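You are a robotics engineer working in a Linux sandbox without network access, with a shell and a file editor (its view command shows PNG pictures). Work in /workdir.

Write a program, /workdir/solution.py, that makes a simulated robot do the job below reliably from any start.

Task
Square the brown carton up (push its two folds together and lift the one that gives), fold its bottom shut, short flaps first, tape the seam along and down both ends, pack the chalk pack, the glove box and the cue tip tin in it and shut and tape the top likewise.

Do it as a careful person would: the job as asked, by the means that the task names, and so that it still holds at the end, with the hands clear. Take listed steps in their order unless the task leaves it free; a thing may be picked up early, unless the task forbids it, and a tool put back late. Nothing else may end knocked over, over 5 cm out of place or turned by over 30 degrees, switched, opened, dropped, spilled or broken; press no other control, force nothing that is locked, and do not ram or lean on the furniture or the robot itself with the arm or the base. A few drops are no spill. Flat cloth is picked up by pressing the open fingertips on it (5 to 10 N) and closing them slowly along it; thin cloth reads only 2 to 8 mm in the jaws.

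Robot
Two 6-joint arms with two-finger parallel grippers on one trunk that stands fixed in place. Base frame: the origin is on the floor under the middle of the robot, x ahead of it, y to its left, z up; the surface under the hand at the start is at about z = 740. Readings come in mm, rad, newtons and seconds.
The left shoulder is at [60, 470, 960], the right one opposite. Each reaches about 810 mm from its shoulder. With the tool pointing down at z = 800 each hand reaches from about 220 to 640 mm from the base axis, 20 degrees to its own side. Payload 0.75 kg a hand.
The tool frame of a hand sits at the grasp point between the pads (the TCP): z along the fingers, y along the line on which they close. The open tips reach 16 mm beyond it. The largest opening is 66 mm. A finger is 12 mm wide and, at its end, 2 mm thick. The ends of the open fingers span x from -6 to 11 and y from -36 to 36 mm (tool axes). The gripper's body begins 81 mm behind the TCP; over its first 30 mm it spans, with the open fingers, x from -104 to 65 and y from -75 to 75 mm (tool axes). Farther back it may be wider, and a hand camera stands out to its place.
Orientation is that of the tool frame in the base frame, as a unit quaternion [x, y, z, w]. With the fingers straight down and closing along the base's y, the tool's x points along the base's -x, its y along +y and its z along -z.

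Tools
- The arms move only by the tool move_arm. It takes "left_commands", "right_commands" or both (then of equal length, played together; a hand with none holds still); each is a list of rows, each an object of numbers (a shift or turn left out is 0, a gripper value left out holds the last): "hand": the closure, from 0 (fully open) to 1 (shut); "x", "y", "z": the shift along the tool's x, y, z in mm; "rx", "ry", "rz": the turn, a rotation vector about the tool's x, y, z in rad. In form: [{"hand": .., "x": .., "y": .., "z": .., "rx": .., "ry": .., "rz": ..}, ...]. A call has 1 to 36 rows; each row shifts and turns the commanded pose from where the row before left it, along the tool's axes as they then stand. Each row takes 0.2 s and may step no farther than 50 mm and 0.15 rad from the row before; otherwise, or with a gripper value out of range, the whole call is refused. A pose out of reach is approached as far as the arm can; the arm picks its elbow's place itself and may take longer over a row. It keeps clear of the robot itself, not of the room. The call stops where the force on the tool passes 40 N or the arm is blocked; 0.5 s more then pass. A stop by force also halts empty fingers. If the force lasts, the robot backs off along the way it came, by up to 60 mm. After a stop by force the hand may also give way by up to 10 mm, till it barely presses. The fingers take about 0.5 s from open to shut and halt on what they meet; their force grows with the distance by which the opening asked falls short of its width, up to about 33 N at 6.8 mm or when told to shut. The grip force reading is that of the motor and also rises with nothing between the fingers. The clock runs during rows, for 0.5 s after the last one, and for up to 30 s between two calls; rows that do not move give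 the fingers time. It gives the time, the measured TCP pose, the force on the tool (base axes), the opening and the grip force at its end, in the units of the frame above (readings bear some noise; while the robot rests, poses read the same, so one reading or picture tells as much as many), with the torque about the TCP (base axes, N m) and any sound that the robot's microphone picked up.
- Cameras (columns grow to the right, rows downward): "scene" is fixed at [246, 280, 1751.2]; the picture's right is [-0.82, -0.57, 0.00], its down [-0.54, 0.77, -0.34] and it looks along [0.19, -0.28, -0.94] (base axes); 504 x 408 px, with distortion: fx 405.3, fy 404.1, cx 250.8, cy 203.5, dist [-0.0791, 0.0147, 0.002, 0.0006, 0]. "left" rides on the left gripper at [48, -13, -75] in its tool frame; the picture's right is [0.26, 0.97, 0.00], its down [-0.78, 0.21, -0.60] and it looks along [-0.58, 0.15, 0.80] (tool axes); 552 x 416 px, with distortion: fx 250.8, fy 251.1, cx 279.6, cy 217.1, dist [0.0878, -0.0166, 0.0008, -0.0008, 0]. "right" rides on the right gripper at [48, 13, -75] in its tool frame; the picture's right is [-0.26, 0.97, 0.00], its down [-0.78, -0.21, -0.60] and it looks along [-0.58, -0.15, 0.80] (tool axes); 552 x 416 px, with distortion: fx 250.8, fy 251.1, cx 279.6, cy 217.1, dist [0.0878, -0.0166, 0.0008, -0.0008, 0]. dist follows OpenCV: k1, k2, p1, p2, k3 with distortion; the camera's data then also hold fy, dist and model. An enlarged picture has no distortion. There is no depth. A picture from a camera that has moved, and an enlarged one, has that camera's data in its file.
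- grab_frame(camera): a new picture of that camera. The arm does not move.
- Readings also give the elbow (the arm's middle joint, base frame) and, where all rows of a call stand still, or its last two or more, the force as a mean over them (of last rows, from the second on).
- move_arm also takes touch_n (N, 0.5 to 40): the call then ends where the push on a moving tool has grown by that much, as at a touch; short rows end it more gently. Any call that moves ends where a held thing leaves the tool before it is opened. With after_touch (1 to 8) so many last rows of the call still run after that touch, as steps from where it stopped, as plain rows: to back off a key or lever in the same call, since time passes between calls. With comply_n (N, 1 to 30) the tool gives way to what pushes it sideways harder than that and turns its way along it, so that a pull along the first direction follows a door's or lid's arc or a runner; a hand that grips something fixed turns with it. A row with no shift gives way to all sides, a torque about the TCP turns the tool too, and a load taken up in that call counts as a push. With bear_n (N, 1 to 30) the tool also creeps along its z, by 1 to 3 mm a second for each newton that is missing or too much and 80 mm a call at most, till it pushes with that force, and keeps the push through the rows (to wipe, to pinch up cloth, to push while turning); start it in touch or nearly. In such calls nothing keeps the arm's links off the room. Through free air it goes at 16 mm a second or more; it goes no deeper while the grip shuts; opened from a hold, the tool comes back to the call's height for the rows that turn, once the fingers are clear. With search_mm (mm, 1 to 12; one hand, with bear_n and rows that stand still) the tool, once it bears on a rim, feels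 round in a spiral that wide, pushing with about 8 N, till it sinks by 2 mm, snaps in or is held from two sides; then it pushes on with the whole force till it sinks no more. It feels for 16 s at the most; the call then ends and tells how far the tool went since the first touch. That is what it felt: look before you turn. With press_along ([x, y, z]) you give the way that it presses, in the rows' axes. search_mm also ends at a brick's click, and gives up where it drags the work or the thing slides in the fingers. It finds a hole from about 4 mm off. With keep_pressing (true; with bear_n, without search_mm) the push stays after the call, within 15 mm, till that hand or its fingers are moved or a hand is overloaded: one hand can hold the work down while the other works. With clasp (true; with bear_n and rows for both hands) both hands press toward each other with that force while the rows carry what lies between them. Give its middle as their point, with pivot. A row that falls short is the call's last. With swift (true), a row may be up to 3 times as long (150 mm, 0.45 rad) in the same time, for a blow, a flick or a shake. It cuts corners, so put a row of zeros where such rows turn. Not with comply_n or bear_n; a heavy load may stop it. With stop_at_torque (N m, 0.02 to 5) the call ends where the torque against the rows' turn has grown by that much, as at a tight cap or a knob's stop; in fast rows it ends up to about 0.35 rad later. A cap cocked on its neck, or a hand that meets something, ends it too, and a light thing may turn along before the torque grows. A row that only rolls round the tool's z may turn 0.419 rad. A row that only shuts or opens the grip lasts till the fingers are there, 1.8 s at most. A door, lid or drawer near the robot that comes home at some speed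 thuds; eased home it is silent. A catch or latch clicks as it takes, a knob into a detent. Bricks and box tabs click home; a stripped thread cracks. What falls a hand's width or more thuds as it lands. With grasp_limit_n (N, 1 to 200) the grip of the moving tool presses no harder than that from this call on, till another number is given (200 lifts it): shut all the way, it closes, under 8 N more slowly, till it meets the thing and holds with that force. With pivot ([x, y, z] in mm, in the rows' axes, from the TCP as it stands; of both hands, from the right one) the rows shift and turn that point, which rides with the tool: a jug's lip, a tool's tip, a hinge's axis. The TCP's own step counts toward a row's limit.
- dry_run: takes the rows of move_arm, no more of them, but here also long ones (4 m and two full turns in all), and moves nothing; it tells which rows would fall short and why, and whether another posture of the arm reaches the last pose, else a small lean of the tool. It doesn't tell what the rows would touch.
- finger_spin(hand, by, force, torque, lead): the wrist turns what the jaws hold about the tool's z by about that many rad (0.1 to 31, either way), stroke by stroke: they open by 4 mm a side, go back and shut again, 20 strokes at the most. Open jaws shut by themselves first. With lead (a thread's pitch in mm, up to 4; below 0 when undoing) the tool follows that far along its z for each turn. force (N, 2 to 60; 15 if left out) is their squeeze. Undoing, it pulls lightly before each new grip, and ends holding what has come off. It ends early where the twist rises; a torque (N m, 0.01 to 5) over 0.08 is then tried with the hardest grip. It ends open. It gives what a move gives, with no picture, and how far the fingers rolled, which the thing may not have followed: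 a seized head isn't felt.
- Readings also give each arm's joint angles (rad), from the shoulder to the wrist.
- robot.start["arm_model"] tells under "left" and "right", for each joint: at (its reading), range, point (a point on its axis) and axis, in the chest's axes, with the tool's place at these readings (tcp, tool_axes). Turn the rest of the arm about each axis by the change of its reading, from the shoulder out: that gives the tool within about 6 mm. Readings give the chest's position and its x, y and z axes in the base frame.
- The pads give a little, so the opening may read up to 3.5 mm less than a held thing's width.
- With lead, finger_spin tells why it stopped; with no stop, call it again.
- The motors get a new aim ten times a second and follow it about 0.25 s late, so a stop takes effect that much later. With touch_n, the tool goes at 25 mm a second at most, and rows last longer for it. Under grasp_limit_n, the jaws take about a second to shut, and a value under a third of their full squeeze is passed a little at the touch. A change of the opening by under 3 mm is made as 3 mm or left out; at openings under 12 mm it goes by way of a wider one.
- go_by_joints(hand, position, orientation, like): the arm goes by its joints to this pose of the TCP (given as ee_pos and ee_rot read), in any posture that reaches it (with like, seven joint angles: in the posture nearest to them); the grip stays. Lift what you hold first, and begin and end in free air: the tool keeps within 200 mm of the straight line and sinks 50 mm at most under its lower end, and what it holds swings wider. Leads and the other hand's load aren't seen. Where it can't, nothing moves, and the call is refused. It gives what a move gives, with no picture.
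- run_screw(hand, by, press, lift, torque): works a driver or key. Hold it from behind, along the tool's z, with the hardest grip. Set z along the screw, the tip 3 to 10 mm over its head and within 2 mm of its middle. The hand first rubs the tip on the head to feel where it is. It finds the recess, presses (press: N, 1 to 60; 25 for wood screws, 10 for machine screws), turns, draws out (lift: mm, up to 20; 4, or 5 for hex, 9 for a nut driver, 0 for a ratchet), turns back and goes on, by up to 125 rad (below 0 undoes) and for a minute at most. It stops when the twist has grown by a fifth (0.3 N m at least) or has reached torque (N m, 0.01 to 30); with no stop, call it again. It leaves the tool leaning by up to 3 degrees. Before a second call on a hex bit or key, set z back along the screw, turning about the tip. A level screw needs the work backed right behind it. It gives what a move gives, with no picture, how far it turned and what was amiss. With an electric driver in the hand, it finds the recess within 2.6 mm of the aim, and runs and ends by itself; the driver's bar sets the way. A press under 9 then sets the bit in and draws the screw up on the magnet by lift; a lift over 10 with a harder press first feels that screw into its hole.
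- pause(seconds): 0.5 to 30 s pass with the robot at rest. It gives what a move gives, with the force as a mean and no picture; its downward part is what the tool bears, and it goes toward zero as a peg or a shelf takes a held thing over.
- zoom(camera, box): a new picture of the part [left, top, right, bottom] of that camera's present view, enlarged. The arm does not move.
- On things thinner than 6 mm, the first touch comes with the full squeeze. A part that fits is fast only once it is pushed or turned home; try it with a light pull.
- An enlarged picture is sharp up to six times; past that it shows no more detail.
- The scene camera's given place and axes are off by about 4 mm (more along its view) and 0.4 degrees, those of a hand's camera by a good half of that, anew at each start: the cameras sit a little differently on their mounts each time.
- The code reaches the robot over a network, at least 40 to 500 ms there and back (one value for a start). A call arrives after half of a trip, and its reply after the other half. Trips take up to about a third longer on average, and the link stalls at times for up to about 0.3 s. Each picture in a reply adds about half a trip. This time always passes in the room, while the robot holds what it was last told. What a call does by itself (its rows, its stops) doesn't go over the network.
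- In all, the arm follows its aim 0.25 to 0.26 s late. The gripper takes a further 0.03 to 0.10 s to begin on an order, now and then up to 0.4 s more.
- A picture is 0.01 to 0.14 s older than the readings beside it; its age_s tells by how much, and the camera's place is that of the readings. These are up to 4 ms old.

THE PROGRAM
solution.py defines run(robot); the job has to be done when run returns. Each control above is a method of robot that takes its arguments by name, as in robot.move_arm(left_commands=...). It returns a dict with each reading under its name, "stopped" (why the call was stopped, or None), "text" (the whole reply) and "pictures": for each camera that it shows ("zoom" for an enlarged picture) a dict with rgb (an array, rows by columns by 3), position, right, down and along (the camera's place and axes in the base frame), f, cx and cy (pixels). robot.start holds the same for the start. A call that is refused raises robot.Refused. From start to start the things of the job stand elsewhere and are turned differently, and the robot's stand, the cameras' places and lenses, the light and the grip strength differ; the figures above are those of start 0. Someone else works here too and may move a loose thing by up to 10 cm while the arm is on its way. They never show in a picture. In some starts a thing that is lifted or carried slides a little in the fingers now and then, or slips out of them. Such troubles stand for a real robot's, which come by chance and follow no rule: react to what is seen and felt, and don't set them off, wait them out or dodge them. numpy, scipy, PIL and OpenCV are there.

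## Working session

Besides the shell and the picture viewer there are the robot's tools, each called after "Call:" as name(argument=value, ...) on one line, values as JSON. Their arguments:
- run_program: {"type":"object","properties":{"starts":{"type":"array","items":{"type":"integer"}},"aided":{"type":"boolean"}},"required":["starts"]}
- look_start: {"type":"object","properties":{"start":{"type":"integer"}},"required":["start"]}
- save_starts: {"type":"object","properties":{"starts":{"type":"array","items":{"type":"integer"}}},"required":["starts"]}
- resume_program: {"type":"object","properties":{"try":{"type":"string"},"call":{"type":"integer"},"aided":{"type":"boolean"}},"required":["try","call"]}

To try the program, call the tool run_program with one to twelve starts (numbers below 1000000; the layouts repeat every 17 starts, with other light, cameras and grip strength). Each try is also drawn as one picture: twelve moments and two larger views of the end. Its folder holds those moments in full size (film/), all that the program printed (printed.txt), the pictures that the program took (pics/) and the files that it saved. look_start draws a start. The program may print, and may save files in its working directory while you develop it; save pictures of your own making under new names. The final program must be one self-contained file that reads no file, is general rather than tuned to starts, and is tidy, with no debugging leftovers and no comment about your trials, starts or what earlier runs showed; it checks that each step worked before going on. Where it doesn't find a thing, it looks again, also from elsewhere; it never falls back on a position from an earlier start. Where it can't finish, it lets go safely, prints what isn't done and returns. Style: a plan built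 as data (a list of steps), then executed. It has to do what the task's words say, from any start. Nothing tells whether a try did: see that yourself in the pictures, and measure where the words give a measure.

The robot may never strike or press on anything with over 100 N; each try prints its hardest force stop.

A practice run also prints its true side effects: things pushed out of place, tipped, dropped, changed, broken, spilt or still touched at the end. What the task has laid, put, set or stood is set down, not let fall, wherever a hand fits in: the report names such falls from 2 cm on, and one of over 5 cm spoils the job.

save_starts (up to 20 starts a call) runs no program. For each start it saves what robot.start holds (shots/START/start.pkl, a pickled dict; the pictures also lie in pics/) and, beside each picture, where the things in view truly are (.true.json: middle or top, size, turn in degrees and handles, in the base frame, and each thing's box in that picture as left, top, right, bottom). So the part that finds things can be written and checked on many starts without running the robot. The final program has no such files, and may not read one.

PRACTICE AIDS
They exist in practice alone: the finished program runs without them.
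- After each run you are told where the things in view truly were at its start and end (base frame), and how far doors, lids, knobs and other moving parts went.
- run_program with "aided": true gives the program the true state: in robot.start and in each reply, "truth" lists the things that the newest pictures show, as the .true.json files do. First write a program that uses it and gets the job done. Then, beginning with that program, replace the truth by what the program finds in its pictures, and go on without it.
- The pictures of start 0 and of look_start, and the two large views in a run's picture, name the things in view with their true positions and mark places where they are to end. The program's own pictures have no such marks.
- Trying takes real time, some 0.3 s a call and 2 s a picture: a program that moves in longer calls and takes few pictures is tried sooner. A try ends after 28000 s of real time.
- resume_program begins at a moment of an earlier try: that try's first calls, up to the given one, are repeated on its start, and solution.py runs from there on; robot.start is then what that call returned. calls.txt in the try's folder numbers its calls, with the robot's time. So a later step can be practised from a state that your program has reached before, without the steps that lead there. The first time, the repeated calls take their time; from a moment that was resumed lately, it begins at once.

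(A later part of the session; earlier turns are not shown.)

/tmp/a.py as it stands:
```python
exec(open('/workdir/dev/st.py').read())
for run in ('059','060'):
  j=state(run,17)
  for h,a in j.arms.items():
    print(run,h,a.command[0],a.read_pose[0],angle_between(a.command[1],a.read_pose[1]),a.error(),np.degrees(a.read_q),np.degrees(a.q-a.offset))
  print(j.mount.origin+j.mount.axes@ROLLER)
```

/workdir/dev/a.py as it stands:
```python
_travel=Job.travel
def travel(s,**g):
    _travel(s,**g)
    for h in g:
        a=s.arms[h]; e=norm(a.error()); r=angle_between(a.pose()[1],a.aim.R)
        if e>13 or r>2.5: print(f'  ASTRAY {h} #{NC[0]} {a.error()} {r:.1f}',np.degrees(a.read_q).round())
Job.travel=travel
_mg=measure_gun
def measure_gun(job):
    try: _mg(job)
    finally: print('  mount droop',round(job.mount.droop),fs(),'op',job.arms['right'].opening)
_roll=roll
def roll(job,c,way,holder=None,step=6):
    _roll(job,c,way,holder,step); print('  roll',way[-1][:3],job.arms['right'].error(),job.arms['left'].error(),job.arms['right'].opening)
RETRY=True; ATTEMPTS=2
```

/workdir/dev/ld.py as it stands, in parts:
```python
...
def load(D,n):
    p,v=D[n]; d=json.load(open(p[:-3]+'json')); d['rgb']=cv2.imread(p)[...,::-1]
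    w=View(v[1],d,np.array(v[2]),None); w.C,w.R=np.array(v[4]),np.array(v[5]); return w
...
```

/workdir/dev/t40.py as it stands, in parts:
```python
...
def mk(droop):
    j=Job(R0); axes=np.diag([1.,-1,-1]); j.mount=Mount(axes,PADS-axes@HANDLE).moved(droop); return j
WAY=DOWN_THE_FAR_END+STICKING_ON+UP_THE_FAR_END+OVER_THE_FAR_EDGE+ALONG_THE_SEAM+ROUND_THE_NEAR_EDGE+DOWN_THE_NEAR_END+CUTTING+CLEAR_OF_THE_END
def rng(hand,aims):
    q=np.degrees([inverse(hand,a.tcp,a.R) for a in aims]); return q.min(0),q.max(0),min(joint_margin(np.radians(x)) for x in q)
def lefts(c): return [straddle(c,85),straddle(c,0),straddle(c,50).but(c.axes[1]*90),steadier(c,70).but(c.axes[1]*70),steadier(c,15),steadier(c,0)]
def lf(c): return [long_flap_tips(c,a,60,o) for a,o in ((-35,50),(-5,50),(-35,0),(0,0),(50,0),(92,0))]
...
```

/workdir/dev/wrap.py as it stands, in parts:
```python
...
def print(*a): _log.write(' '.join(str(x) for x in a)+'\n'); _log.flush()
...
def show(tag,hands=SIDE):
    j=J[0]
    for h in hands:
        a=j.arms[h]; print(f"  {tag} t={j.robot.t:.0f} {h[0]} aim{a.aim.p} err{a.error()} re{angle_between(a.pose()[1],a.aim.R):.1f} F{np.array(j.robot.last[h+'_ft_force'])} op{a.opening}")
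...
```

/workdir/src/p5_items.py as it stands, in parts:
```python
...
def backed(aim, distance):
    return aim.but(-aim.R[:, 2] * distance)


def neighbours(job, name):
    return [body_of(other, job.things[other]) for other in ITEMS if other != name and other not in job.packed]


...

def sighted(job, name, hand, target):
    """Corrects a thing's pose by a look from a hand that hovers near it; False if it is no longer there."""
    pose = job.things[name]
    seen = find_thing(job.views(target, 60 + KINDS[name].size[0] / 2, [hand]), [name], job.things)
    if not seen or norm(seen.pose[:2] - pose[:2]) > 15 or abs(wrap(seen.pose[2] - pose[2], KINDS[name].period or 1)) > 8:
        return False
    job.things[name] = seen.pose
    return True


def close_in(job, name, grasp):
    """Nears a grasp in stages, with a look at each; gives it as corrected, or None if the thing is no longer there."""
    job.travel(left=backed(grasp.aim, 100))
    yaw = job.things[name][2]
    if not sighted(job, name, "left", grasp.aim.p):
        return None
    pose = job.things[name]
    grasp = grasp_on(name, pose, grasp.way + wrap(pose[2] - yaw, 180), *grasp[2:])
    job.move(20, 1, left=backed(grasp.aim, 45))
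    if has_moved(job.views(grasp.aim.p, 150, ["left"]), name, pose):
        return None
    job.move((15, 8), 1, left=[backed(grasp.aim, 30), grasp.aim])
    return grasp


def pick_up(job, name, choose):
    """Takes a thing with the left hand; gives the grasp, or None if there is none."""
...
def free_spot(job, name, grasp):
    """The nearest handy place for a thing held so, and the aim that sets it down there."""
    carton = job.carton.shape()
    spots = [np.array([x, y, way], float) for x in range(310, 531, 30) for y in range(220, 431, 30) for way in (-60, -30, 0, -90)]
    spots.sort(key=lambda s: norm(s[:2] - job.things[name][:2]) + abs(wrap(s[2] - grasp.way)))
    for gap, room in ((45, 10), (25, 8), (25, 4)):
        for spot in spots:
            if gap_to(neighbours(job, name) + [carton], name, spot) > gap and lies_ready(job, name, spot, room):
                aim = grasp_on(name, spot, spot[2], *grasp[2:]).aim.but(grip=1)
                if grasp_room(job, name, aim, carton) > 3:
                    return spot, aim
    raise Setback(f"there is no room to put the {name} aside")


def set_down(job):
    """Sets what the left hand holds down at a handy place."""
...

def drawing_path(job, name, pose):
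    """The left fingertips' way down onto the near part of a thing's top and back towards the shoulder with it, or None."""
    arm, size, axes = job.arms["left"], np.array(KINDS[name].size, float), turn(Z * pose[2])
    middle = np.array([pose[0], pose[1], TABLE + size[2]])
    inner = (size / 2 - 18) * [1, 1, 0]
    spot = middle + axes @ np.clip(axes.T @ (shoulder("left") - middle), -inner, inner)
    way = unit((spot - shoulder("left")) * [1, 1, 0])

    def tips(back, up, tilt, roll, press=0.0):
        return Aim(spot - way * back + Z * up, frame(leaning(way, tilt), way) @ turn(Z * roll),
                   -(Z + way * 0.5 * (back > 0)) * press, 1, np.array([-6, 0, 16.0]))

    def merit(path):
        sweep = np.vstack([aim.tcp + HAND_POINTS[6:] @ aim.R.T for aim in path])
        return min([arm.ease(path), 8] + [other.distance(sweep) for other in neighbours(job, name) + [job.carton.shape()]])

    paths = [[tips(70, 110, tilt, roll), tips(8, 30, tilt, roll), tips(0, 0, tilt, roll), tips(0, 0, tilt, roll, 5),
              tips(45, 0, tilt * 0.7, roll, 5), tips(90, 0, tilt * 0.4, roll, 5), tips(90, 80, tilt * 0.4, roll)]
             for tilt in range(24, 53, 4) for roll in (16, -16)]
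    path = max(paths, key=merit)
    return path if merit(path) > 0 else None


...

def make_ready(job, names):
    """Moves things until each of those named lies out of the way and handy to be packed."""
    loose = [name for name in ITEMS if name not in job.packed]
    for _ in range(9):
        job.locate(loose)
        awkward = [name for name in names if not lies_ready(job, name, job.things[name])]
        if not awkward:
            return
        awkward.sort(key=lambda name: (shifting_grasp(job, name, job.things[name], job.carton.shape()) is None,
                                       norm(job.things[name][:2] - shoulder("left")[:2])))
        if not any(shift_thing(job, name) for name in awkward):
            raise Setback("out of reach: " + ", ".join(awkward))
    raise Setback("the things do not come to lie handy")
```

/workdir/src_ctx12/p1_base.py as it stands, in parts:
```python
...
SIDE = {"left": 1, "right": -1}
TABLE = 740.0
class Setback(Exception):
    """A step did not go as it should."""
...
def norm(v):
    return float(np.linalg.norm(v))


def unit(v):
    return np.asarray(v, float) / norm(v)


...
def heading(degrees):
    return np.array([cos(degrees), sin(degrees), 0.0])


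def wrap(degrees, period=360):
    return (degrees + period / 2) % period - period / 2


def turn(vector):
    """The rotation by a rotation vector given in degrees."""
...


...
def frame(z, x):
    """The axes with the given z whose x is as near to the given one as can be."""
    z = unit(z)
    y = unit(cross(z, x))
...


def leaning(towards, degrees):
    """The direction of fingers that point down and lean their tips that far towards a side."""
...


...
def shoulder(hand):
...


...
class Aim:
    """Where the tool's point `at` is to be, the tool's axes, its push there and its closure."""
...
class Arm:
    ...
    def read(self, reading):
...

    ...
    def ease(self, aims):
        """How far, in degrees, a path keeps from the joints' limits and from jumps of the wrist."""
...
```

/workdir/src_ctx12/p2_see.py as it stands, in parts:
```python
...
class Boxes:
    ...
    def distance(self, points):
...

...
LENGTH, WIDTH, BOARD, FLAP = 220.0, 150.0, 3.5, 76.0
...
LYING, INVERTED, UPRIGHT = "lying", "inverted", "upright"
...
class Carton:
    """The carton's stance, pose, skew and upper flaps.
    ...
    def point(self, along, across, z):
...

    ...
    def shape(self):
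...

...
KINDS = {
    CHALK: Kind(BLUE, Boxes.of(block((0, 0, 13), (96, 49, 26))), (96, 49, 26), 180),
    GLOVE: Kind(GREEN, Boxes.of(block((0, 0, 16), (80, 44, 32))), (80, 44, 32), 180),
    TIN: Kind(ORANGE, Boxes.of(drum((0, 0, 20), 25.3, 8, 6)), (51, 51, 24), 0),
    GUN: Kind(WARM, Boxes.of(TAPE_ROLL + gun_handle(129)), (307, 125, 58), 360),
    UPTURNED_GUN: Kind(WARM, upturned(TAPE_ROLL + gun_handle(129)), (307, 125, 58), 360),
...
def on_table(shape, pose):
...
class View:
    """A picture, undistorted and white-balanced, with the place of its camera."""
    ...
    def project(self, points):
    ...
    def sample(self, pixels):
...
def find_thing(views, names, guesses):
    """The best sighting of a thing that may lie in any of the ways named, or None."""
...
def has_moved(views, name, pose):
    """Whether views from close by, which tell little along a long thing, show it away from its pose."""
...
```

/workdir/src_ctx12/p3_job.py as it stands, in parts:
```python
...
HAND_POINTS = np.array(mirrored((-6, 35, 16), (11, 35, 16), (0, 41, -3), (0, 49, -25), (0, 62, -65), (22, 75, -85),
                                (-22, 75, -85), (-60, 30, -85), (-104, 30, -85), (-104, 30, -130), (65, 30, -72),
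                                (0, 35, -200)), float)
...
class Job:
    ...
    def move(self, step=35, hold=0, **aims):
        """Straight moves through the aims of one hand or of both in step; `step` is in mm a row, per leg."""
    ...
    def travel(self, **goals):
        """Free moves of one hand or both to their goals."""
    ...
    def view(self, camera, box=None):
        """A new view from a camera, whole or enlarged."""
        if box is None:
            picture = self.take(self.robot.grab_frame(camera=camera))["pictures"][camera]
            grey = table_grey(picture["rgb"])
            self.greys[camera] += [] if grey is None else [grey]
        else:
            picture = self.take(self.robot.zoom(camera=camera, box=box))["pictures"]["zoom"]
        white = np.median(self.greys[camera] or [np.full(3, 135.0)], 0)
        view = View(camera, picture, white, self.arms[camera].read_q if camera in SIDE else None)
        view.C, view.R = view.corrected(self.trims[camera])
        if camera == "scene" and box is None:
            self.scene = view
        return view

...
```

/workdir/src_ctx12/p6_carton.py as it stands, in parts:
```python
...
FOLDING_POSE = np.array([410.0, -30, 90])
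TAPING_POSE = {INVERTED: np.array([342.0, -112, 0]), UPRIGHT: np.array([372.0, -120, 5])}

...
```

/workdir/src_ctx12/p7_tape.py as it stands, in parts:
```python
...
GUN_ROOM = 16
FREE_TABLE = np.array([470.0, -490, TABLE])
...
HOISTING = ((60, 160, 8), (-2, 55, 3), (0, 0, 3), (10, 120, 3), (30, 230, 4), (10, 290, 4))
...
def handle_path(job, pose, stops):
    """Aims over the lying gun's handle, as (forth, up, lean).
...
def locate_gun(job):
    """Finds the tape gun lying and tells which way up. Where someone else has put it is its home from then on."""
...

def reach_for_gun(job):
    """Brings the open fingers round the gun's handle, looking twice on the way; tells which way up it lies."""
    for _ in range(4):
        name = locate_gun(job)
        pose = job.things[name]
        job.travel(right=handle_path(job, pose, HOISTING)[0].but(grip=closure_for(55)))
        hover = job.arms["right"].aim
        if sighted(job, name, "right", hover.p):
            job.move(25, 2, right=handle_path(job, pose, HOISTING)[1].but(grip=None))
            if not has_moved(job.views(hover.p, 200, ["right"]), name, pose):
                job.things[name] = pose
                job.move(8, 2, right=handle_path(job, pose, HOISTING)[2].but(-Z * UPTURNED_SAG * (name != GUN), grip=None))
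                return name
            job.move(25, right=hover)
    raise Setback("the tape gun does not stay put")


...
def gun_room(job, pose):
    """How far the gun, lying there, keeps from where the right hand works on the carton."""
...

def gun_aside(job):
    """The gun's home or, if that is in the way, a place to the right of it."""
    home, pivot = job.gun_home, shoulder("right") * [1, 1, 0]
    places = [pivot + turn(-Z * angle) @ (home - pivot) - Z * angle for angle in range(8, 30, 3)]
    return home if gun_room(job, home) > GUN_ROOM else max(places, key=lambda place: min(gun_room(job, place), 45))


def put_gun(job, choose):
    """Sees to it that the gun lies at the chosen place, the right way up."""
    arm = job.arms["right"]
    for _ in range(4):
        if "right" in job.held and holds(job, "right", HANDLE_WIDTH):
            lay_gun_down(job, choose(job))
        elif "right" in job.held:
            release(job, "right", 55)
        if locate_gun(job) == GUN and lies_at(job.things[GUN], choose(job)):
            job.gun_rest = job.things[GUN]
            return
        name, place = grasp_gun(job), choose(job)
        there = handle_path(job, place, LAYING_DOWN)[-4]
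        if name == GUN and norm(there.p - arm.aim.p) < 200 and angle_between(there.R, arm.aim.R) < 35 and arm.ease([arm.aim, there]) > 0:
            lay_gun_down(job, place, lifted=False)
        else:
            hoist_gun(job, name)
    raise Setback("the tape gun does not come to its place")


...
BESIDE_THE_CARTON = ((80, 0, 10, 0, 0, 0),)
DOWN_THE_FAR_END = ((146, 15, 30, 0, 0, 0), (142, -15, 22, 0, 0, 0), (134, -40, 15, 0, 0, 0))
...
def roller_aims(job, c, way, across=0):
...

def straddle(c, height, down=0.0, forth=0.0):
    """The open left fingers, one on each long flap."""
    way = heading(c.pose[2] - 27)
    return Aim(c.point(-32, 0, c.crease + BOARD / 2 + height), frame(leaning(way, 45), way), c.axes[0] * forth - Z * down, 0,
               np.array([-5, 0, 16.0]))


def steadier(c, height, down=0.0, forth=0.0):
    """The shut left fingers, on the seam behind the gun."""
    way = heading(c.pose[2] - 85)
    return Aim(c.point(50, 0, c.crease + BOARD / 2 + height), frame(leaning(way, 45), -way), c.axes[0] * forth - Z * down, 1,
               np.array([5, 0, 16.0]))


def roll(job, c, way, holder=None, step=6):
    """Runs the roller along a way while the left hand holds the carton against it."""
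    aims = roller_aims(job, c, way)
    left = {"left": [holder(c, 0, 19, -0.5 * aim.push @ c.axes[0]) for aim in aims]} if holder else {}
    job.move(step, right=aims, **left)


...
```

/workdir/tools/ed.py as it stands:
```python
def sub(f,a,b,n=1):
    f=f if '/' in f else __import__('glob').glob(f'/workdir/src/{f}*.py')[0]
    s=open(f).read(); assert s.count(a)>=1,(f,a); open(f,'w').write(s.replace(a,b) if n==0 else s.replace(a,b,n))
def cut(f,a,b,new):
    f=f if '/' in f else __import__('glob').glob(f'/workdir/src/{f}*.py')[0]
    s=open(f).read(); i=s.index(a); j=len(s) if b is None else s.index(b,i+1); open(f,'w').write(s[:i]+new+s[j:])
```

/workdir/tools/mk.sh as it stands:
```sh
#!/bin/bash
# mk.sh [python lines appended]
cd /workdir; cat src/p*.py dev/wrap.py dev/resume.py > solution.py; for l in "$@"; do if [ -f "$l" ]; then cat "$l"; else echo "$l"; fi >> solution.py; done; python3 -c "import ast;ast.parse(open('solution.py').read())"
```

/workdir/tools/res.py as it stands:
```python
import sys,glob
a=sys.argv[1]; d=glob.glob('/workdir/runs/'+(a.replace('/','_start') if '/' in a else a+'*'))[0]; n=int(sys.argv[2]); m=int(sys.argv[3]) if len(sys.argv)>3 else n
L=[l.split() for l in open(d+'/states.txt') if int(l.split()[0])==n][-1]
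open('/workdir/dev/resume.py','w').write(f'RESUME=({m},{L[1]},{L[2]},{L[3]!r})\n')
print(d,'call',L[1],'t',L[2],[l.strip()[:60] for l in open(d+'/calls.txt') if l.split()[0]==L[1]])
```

View /tmp/m.png

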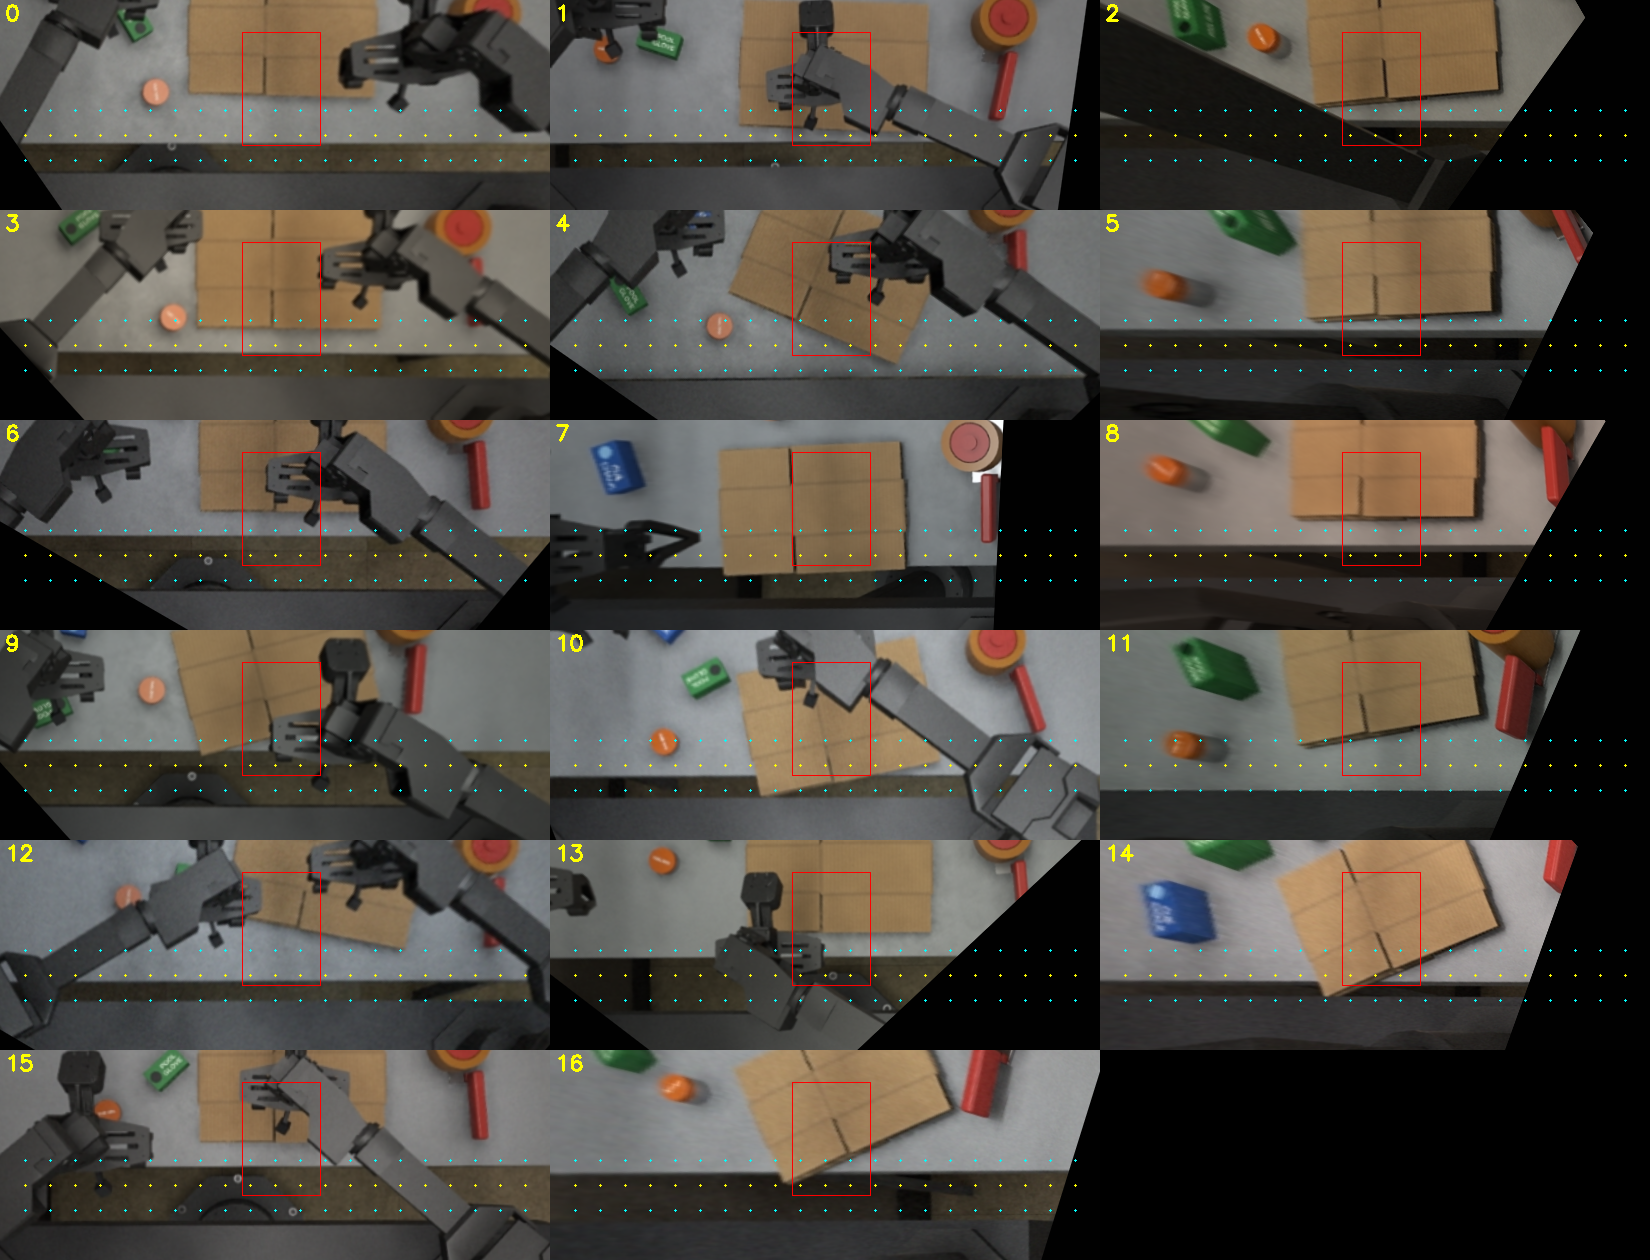

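```bash
cd /workdir && cat > /tmp/t.py <<'E'
__name__='x'
exec(open('/workdir/dev/t40.py').read())
J=[mk(d) for d in (64,84)]
for st,poses in ((UPRIGHT,[(372,-120,5)]),(INVERTED,[(342,-112,0)]+list(itertools.product((355,365,375),(-135,-120,-105),(-8,0,8))))):
  for pose in poses:
    c=Carton(st,np.array(pose,float))
    r=rng('right',[a for j in J for a in roller_aims(j,c,WAY)]); l=rng('left',lefts(c)); f=min(rng(h,[x[h] for x in lf(c)])[2] for h in SIDE)
    b=rng('right',[a for j in J for a in roller_aims(j,c,BESIDE_THE_CARTON,-240)+roller_aims(j,c,DOWN_THE_FAR_END,-120)])
    print(st,pose,'right q2',round(r[0][2]),[round(min(rng('right',roller_aims(j,c,WAY))[0][2] for j in [j])) for j in J],'m',round(r[2]),'beside',round(b[2]),'left q2',[round(rng('left',[a])[0][2]) for a in lefts(c)],'m',round(l[2]),'flaps',round(f))
c=Carton(INVERTED,np.array([342.,-112,0]))
for j in J: print([(w[:3],round(rng('right',[a])[0][2])) for w,a in zip(WAY,roller_aims(j,c,WAY))])
E
python3 /tmp/t.py
```

```text
upright (372, -120, 5) right q2 54 [71, 54] m 32 beside 43 left q2 [51, 58, 88, 77, 58, 59] m 18 flaps 21
inverted (342, -112, 0) right q2 40 [65, 40] m 18 beside 31 left q2 [54, 65, 89, 74, 59, 61] m 28 flaps 28
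inverted (355, -135, -8) right q2 48 [71, 48] m 19 beside 32 left q2 [51, 62, 86, 53, 32, 35] m 10 flaps 28
inverted (355, -135, 0) right q2 44 [66, 44] m 22 beside 30 left q2 [39, 54, 82, 64, 45, 47] m 17 flaps 30
inverted (355, -135, 8) right q2 40 [61, 40] m 18 beside 28 left q2 [11, 41, 76, 72, 54, 55] m -11 flaps 20
inverted (355, -120, -8) right q2 42 [68, 42] m 19 beside 32 left q2 [58, 68, 90, 58, 42, 44] m 19 flaps 30
inverted (355, -120, 0) right q2 38 [63, 38] m 16 beside 30 left q2 [48, 61, 86, 69, 52, 54] m 24 flaps 30
inverted (355, -120, 8) right q2 32 [57, 32] m 10 beside 28 left q2 [34, 50, 81, 76, 60, 61] m 12 flaps 20
inverted (355, -105, -8) right q2 36 [65, 36] m 14 beside 32 left q2 [64, 74, 94, 63, 49, 51] m 22 flaps 30
inverted (355, -105, 0) right q2 29 [60, 29] m 7 beside 30 left q2 [56, 67, 90, 73, 58, 60] m 27 flaps 29
inverted (355, -105, 8) right q2 19 [54, 19] m -3 beside 28 left q2 [45, 58, 85, 80, 65, 66] m 23 flaps 20
inverted (365, -135, -8) right q2 44 [68, 44] m 20 beside 32 left q2 [49, 61, 85, 49, 24, 28] m 2 flaps 26
inverted (365, -135, 0) right q2 39 [63, 39] m 17 beside 30 left q2 [37, 52, 81, 62, 41, 44] m 15 flaps 30
inverted (365, -135, 8) right q2 34 [58, 34] m 12 beside 27 left q2 [11, 39, 75, 70, 51, 53] m -11 flaps 21
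inverted (365, -120, -8) right q2 38 [66, 38] m 16 beside 32 left q2 [56, 67, 89, 55, 37, 39] m 15 flaps 29
inverted (365, -120, 0) right q2 32 [60, 32] m 10 beside 30 left q2 [47, 59, 85, 66, 49, 51] m 22 flaps 31
inverted (365, -120, 8) right q2 25 [54, 25] m 3 beside 27 left q2 [32, 49, 80, 74, 57, 59] m 10 flaps 21
inverted (365, -105, -8) right q2 30 [63, 30] m 8 beside 32 left q2 [63, 73, 93, 60, 45, 47] m 21 flaps 31
inverted (365, -105, 0) right q2 20 [57, 20] m -2 beside 30 left q2 [55, 66, 89, 70, 55, 57] m 26 flaps 31
inverted (365, -105, 8) right q2 11 [50, 11] m -11 beside 27 left q2 [43, 57, 84, 78, 62, 64] m 21 flaps 21
inverted (375, -135, -8) right q2 39 [66, 39] m 17 beside 31 left q2 [48, 60, 84, 45, 11, 16] m -11 flaps 25
inverted (375, -135, 0) right q2 34 [60, 34] m 12 beside 29 left q2 [35, 51, 80, 59, 37, 39] m 13 flaps 29
inverted (375, -135, 8) right q2 28 [54, 28] m 6 beside 26 left q2 [11, 37, 74, 68, 47, 49] m -11 flaps 22
inverted (375, -120, -8) right q2 32 [63, 32] m 10 beside 31 left q2 [55, 66, 88, 51, 31, 34] m 9 flaps 28
inverted (375, -120, 0) right q2 24 [57, 24] m 2 beside 29 left q2 [45, 58, 84, 63, 45, 47] m 21 flaps 31
inverted (375, -120, 8) right q2 11 [50, 11] m -11 beside 26 left q2 [29, 47, 79, 72, 54, 56] m 7 flaps 22
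inverted (375, -105, -8) right q2 20 [60, 20] m -2 beside 31 left q2 [61, 72, 92, 57, 41, 43] m 18 flaps 30
inverted (375, -105, 0) right q2 11 [54, 11] m -11 beside 29 left q2 [53, 65, 89, 68, 52, 54] m 24 flaps 32
inverted (375, -105, 8) right q2 11 [46, 11] m -11 beside 26 left q2 [41, 55, 84, 76, 60, 61] m 19 flaps 22
[((146, 15, 30), 79), ((142, -15, 22), 72), ((134, -40, 15), 65), ((126, -40, 17), 65), ((126, -20, 23), 73), ((126, -4, 29), 80), ((124, 5, 32), 83), ((112, 12, 35), 88), ((95, 12, 38), 95), ((65, 12, 38), 98), ((-70, 12, 44), 108), ((-105, 12, 46), 108), ((-112, 12, 47), 110), ((-124, 10, 50), 111), ((-133, 2, 53), 112), ((-135, -9, 56), 114), ((-133, -14, 56), 115), ((-126, -31, 55), 119), ((-126, -44, 55), 120), ((-126, -44, 42), 117), ((-126, -44, 33), 114), ((-145, -42, 34), 112), ((-150, -20, 36), 109), ((-155, 30, 40), 100)]
[((146, 15, 30), 61), ((142, -15, 22), 51), ((134, -40, 15), 41), ((126, -40, 17), 40), ((126, -20, 23), 51), ((126, -4, 29), 61), ((124, 5, 32), 65), ((112, 12, 35), 71), ((95, 12, 38), 78), ((65, 12, 38), 81), ((-70, 12, 44), 91), ((-105, 12, 46), 91), ((-112, 12, 47), 93), ((-124, 10, 50), 94), ((-133, 2, 53), 95), ((-135, -9, 56), 98), ((-133, -14, 56), 98), ((-126, -31, 55), 102), ((-126, -44, 55), 103), ((-126, -44, 42), 101), ((-126, -44, 33), 97), ((-145, -42, 34), 95), ((-150, -20, 36), 92), ((-155, 30, 40), 83)]
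```

```bash
cd /workdir && python3 - <<'E'
exec(open('tools/ed.py').read())
cut('p5','def drawing_path','def make_ready','''def drawing_path(job, hand, start, end, force, shapes):
    """The shut fingertips' way down onto a thing's top and along the table with it, or None."""
    def tips(t, up, tilt, roll, press=0.0):
        p = start + (end - start) * t
        outwards = unit((p - shoulder(hand)) * [1, 1, 0])
        return Aim(p + Z * up, frame(leaning(outwards, tilt * (1 - 0.6 * t)), outwards) @ turn(Z * roll),
                   (unit(end - start) * 0.5 * (t > 0) - Z) * press, 1, np.array([-6, 0, 16.0]))

    def merit(path):
        sweep = np.vstack([aim.tcp + HAND_POINTS[6:] @ aim.R.T for aim in path])
        return min([job.arms[hand].ease(path), 8] + [shape.distance(sweep) for shape in shapes])

    paths = [[backed(tips(0, 50, tilt, roll), 90), tips(0, 30, tilt, roll), tips(0, 0, tilt, roll)]
             + [tips(t, 0, tilt, roll, force) for t in (0, 0.1, 0.5, 1)] + [tips(1, 80, tilt, roll)]
             for tilt in range(20, 53, 4) for roll in (16, -16)]
    path = max(paths, key=merit)
    return path if merit(path) > 0 else None


def draw(job, hand, name, path):
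    """Runs a drawing path, unless the thing is no longer there."""
    hover, over, *rest = path
    job.travel(**{hand: hover})
    job.move(20, 1, **{hand: over})
    moved = has_moved(job.views(over.p, 60 + KINDS[name].size[0] / 2, [hand]), name, job.things[name])
    job.move((8, 8, 8, 8, 8, 15), **{hand: hover if moved else rest})


def shift_thing(job, name):
    """Brings a thing to a handy place or, if it lies too far off to be grasped, nearer; False if it is out of reach."""
    if pick_up(job, name, shifting_grasp):
        set_down(job)
        return True
    pose, size = job.things[name], np.array(KINDS[name].size, float)
    middle, axes, inner = np.array([pose[0], pose[1], TABLE + size[2]]), turn(Z * pose[2]), (size / 2 - 18) * [1, 1, 0]
    homewards = (shoulder("left") - middle) * [1, 1, 0]
    start = middle + axes @ np.clip(homewards @ axes, -inner, inner)
    path = drawing_path(job, "left", start, start + unit(homewards) * 90, 5, neighbours(job, name) + [job.carton.shape()])
    if path:
        draw(job, "left", name, path)
    return bool(path)


''')
cut('p5','def sighted','def close_in','''def sighted(job, name, hand, target):
    """Corrects a thing's pose, where it can, by a look from a hand that hovers near it; False if it is no longer there."""
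    pose, views = job.things[name], job.views(target, 60 + KINDS[name].size[0] / 2, [hand])
    seen = find_thing(views, [name], job.things)
    if seen is None:
        return not has_moved(views, name, pose)
    if norm(seen.pose[:2] - pose[:2]) > 15 or abs(wrap(seen.pose[2] - pose[2], KINDS[name].period or 1)) > 8:
        return False
    job.things[name] = seen.pose
    return True


''')
sub('p5','for x in range(310, 531, 30)','for x in range(340, 531, 30)')
sub('p6','INVERTED: np.array([342.0, -112, 0])','INVERTED: np.array([362.0, -126, -2])')
sub('p7','''def reach_for_gun(job):
    """Brings the open fingers round the gun's handle, looking twice on the way; tells which way up it lies."""
    for _ in range(4):
        name = locate_gun(job)
        pose = job.things[name]
''','''def fetch_gun(job):
    """Finds the gun and, if its handle cannot be taken there, draws it by its roll onto the free part of the table."""
    for _ in range(4):
        name = locate_gun(job)
        pose, carton = job.things[name], job.carton.shape()
        path = handle_path(job, pose, HOISTING)
        if job.arms["right"].ease(path) > 0 and carton.distance(path[2].tcp + HAND_POINTS @ path[2].R.T) > 5:
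            return name
        start = on_table(KINDS[name].shape, pose).centres[0] + Z * 26
        path = drawing_path(job, "right", start, np.append(FREE_TABLE[:2] - [20, 0], start[2]), 12, [carton])
        if path is None:
            break
        job.gun_rest = None
        draw(job, "right", name, path)
    raise Setback("the tape gun lies out of reach")


def reach_for_gun(job):
    """Brings the open fingers round the gun's handle, looking twice on the way; tells which way up it lies."""
    for _ in range(4):
        name = fetch_gun(job)
        pose = job.things[name]
''')
cut('p7','def gun_aside','def put_gun','''def gun_aside(job):
    """The gun's home or, if that is far off or in the way, a place nearer or to the right of it."""
    pivot = shoulder("right") * [1, 1, 0]
    span = job.gun_home - pivot
    span[:2] *= min(1, 525 / norm(span[:2]))
    places = [pivot + turn(-Z * angle) @ span - Z * angle for angle in (0, *range(8, 30, 3))]
    return places[0] if gun_room(job, places[0]) > GUN_ROOM else max(places, key=lambda place: min(gun_room(job, place), 45))


''')
sub('p7','''def straddle(c, height, down=0.0, forth=0.0):
    """The open left fingers, one on each long flap."""
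    way = heading(c.pose[2] - 27)
    return Aim(c.point(-32, 0, c.crease + BOARD / 2 + height), frame(leaning(way, 45), way), c.axes[0] * forth - Z * down, 0,
               np.array([-5, 0, 16.0]))
''','''def straddle(c, height, down=0.0, against=0.0):
    """The open left fingers, one on each long flap; they take up the roller's push, which would tip the carton."""
    way = heading(c.pose[2] - 27)
    return Aim(c.point(-32, 0, c.crease + BOARD / 2 + height), frame(leaning(way, 45), way),
               -0.9 * against * c.axes[0] - Z * down, 0, np.array([-5, 0, 16.0]))
''')
sub('p7','''def steadier(c, height, down=0.0, forth=0.0):''','''def steadier(c, height, down=0.0, against=0.0):''')
sub('p7','''frame(leaning(way, 45), -way), c.axes[0] * forth - Z * down, 1,
               np.array([5, 0, 16.0]))''','''frame(leaning(way, 45), -way),
               -0.5 * against * c.axes[0] - Z * down, 1, np.array([5, 0, 16.0]))''')
sub('p7','holder(c, 0, 19, -0.5 * aim.push @ c.axes[0])','holder(c, 0, 19, aim.push @ c.axes[0])')
E
cat > dev/draw.py <<'E'
_dn=draw
def draw(job,hand,name,path):
    _dn(job,hand,name,path); print('  DRAW',name,job.things[name],path[2].p,path[-2].p); show('d',[hand])
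E
cat > /tmp/t.py <<'E'
__name__='x'
exec(open('/workdir/dev/t40.py').read())
tiles=[]
for s in range(17):
    st=pickle.load(open(f'/workdir/shots/{s}/start.pkl','rb'))
    xs=np.arange(900,100,-4.); ys=np.arange(900,-1000,-4.)
    P=np.stack(np.broadcast_arrays(xs[:,None],ys[None,:],740.),-1); im=None
    for cam in ('scene','right','left'):
        v=View('scene',st['pictures'][cam],np.full(3,135.),None)
        a=np.clip(v.sample(v.project(P))*135,0,255).astype(np.uint8).copy()
        im=a if im is None else np.where((im.max(-1,keepdims=True)<30),a,im)
    im=im.copy()
    for y in (-700,-600,500,600):
        for x in range(200,900,50): cv2.circle(im,(int((900-y)/4),int((900-x)/4)),1,(255,255,0),-1)
    cv2.putText(im,str(s),(5,20),0,0.7,(255,255,0),2); tiles.append(im)
tiles.append(tiles[0]*0)
cv2.imwrite('/tmp/m.png',np.vstack([np.hstack(tiles[i:i+3]) for i in range(0,18,3)])[...,::-1])
E
python3 /tmp/t.py
```

```text
(no output)
```

View /tmp/m.png

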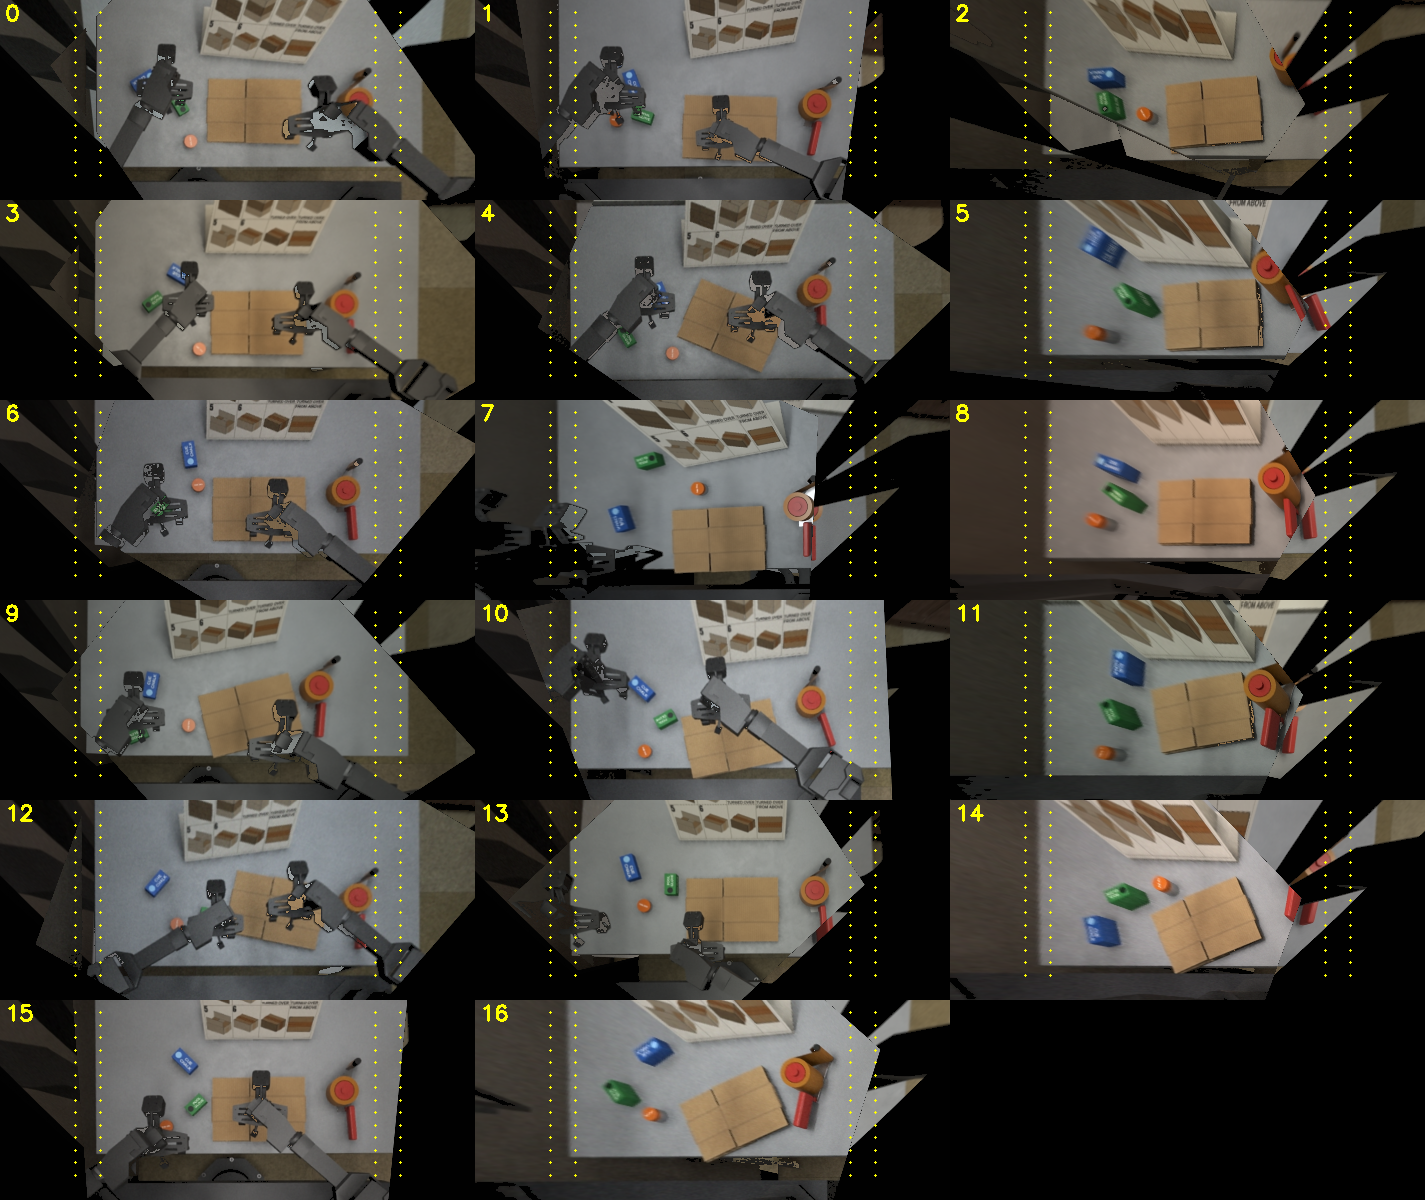

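```bash
cd /workdir && python3 - <<'E'
import pickle,cv2,numpy as np
T=[]
for s in (5,8,11,14,6,7):
    st=pickle.load(open(f'/workdir/shots/{s}/start.pkl','rb')); p=st['pictures']['scene']
    im=np.clip((p['rgb']/255.)**0.6*255,0,255).astype(np.uint8); print(s,p['position']); T.append(cv2.resize(im,(504,408)))
cv2.imwrite('/tmp/m.png',np.vstack([np.hstack(T[:3]),np.hstack(T[3:])])[...,::-1])
E
```

```text
5 [  83.7 -803.3 1037.8]
8 [  72.8 -770.3 1083.5]
11 [ 108.5 -783.6 1077.3]
14 [ 110.7 -803.9 1118.4]
6 [ 255.8   92.1 1752.1]
7 [ 400.3 -675.4 1518.4]
```

View /tmp/m.png

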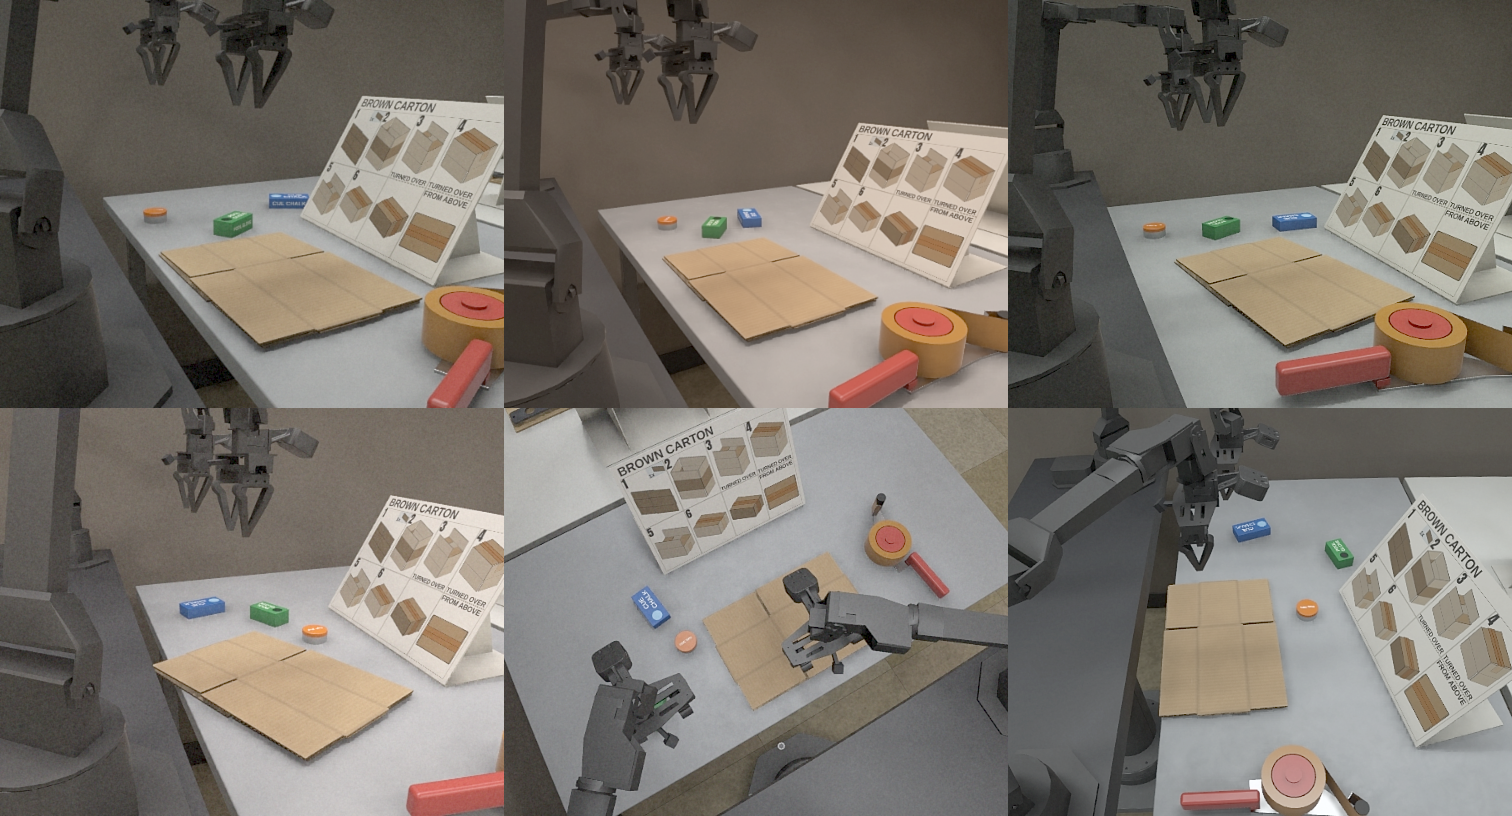

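```bash
cd /workdir && cat > /tmp/t.py <<'E'
__name__='x'
exec(open('/workdir/dev/t40.py').read())
for s,px in ((5,(213,384)),(8,(690-504,385))):
    st=pickle.load(open(f'/workdir/shots/{s}/start.pkl','rb')); p=st['pictures']['scene']
    K=np.array([[p['f'],0,p['cx']],[0,p.get('fy',p['f']),p['cy']],[0,0,1]])
    sc=np.array(p['rgb'].shape[1::-1])/[504,408]
    u=cv2.undistortPoints(np.array([[px*sc]],float),K,np.array(p.get('dist') or [0]*5,float))[0,0]
    r=np.array(p['right'])*u[0]+np.array(p['down'])*u[1]+np.array(p['along']); C=np.array(p['position'])
    print(C-r*C[2]/r[2])
E
python3 /tmp/t.py; python3 tools/res.py 087/25 7;  tools/mk.sh dev/a.py dev/draw.py "ATTEMPTS=3; LAST=8"
```

```text
/workdir/runs/087_start25 call 235 t 405.6 ['235 405.6 s move_arm']Traceback (most recent call last):
  File "/tmp/t.py", line 7, in <module>
    u=cv2.undistortPoints(np.array([[px*sc]],float),K,np.array(p.get('dist') or [0]*5,float))[0,0]
                                                               ^^^^^^^^^^^^^^^^^^^^^^
ValueError: The truth value of an array with more than one element is ambiguous. Use a.any() or a.all()
```

Call:
resume_program(try="087_start25", call=235, aided=true)

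```text
start 25: the program ran to its end; ended at 531 s after 74 calls; force stops 0; side effects: none; picture: runs/088_start25/film.png
truly, at the start (base frame, mm): brown carton middle [455.0, -55.0, 742.0], turned -90.0 degrees; chalk pack middle [616.0, 193.0, 753.0], turned -109.0 degrees; brown carton inside top [410.0, -55.0, 818.0], turned -90.0 degrees; glove box middle [497.0, 154.0, 756.0], turned -129.0 degrees; cue tip tin middle [409.0, 254.0, 752.0], turned 49.0 degrees; brown carton front bottom flap middle [366.0, -55.0, 742.0], turned to 0.0 degrees (shut 90.0, open 0.0); brown carton left bottom flap middle [370.0, -20.0, 748.0], turned to 0.0 degrees (shut 90.0, open 0.0); brown carton back bottom flap middle [366.0, -205.0, 751.0], turned to 0.0 degrees (shut 90.0, open 0.0); brown carton left wall middle [455.0, -20.0, 748.0], turned to 2.0 degrees (shut 90.0, open 0.0); brown carton back wall middle [455.0, -205.0, 751.0], turned to 178.0 degrees (shut 90.0, open 0.0); brown carton left top flap middle [540.0, -20.0, 748.0], turned to 0.0 degrees (shut 90.0, open 0.0); brown carton front top flap middle [544.0, -55.0, 742.0], turned to 0.0 degrees (shut 90.0, open 0.0); brown carton back top flap middle [544.0, -205.0, 751.0], turned to 0.0 degrees (shut 90.0, open 0.0)
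truly, at the end (base frame, mm): brown carton middle [336.0, -184.0, 866.0], turned 1.0 degrees; chalk pack middle [519.0, 400.0, 753.0], turned 89.0 degrees; brown carton inside top [335.0, -108.0, 911.0], turned 1.0 degrees; glove box middle [496.0, 248.0, 756.0], turned -74.0 degrees; cue tip tin middle [409.0, 254.0, 752.0], turned 49.0 degrees; brown carton left bottom flap middle [264.0, -110.0, 913.0], turned to 90.3 degrees (shut 90.0, open 0.0); brown carton right bottom flap middle [411.0, -105.0, 913.0], turned to 90.1 degrees (shut 90.0, open 0.0); brown carton left wall middle [226.0, -109.0, 866.0], turned to 87.5 degrees (shut 90.0, open 0.0); brown carton right wall middle [450.0, -106.0, 866.0], turned to 87.5 degrees (shut 90.0, open 0.0); brown carton back bottom flap middle [340.0, -69.0, 917.0], turned to 90.3 degrees (shut 90.0, open 0.0); brown carton front bottom flap middle [335.0, -146.0, 917.0], turned to 90.3 degrees (shut 90.0, open 0.0); brown carton back wall middle [340.0, -31.0, 866.0], turned to 92.5 degrees (shut 90.0, open 0.0); brown carton right top flap middle [450.0, -106.0, 782.0], turned to -0.0 degrees (shut 90.0, open 0.0); brown carton left top flap middle [226.0, -109.0, 782.0], turned to -0.0 degrees (shut 90.0, open 0.0); brown carton back top flap middle [340.0, -32.0, 778.0], turned to 1.5 degrees (shut 90.0, open 0.0); brown carton front top flap middle [336.0, -184.0, 778.0], turned to 0.9 degrees (shut 90.0, open 0.0)
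truly, parts that move: brown carton front bottom flap turns from 90 (shut) to 0 (open) degrees: 0 at the start, -1.8 to 90.3 on the way, 90.3 at the end; brown carton left bottom flap turns from 90 (shut) to 0 (open) degrees: 0 at the start, 0 to 150.1 on the way, 90.3 at the end; brown carton back bottom flap turns from 90 (shut) to 0 (open) degrees: 0 at the start, 0 to 90.4 on the way, 90.3 at the end; brown carton left wall turns from 90 (shut) to 0 (open) degrees: 2 at the start, 2 to 135 on the way, 87.5 at the end; brown carton back wall turns from 90 (shut) to 0 (open) degrees: 178 at the start, 45 to 178 on the way, 92.5 at the end; brown carton left top flap turns from 90 (shut) to 0 (open) degrees: 0 at the start, 0 to 0 on the way, -0 at the end; brown carton front top flap turns from 90 (shut) to 0 (open) degrees: 0 at the start, -0.6 to 3.7 on the way, 0.9 at the end; brown carton back top flap turns from 90 (shut) to 0 (open) degrees: 0 at the start, -1.9 to 4.8 on the way, 1.5 at the end
```

```bash
cd /workdir && cut -c1-200 runs/088_start25/log.txt; sed -i "s/np.array(p.get('dist') or \[0\]\*5,float)/np.array(p['dist'],float)/" /tmp/t.py; python3 /tmp/t.py
```

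```text
== 7 lay the tape gun down t=406 #236
  SOUND heard 408.0 thud
  STOP 408.0 stopped in row 6 (right hand): the held thing left the tool; the commanded pose is now the measured one
Setback while trying to lay the tape gun down: a move was stopped: stopped in row 6 (right hand): the held thing left the tool; the commanded pose is now the measured one
  tape gun #242 [ 632.1 -231.6 -177.8] m1087 err [2.1 3.4 0.2] 
  tape gun #245 [ 631.8 -231.7 -177.8] m1055 err [1.8 3.3 0.2] 
  DRAW tape gun [ 631.8 -231.7 -177.8] [ 596.2 -242.   794.5] [ 450.  -490.   794.5]
  d t=438 r aim[ 450.  -490.   874.5] err[ 2.1 -1.8  0.4] re0.5 F[-0.8 -1.2 -3.3] op0.0
  tape gun #254 [ 484.1 -499.6  157.4] m1710 err [4.1 1.4 0.4] 
  tape gun #257 [ 485.  -497.5  156.9] m1803 err [ 5.   3.5 -0.1] 
  STOP 457.0 stopped in row 12 (right hand): the held thing left the tool; the commanded pose is now the measured one
Setback while trying to lay the tape gun down: a move was stopped: stopped in row 12 (right hand): the held thing left the tool; the commanded pose is now the measured one
  tape gun #267 [ 612.3 -440.   153.6] m1647 err [5.3 4.  1.6] 
  tape gun #270 [ 612.9 -440.2  153.6] m1629 err [5.9 3.8 1.6] 
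  DRAW tape gun [ 612.9 -440.2  153.6] [ 576.7 -432.3  794.5] [ 450.  -490.   794.5]
  d t=477 r aim[ 450.  -490.   874.5] err[-0.3 -4.2  0.5] re0.5 F[-0.8  0.2 -2.9] op0.0
  tape gun #278 [ 480.3 -507.9  145.4] m1742 err [4.3 1.1 0.4] 
  tape gun #281 [ 481.1 -505.9  144.9] m1759 err [ 5.1  3.1 -0.1] 
  tape gun #298 [ 496.5 -483.   -10.1] m2767 err [4.5 2.  0.9] 
  tape gun #301 [ 496.8 -483.2  -10.1] m2782 err [4.8 1.8 0.9] 
== 8 check the bottom's tape t=524 #301
  carton #305 [ 338.6 -105.3    1.1   92.5   90.    90.    90.    90. ] n208 s0.94 d1.5  err [3.9 2.  0.1]  bB=90 fB=90 lB=90 rB=90 bW=92 lW=88 rW=88
== end t=531 #309
[631. 651.   0.]
[543. 546.   0.]
```

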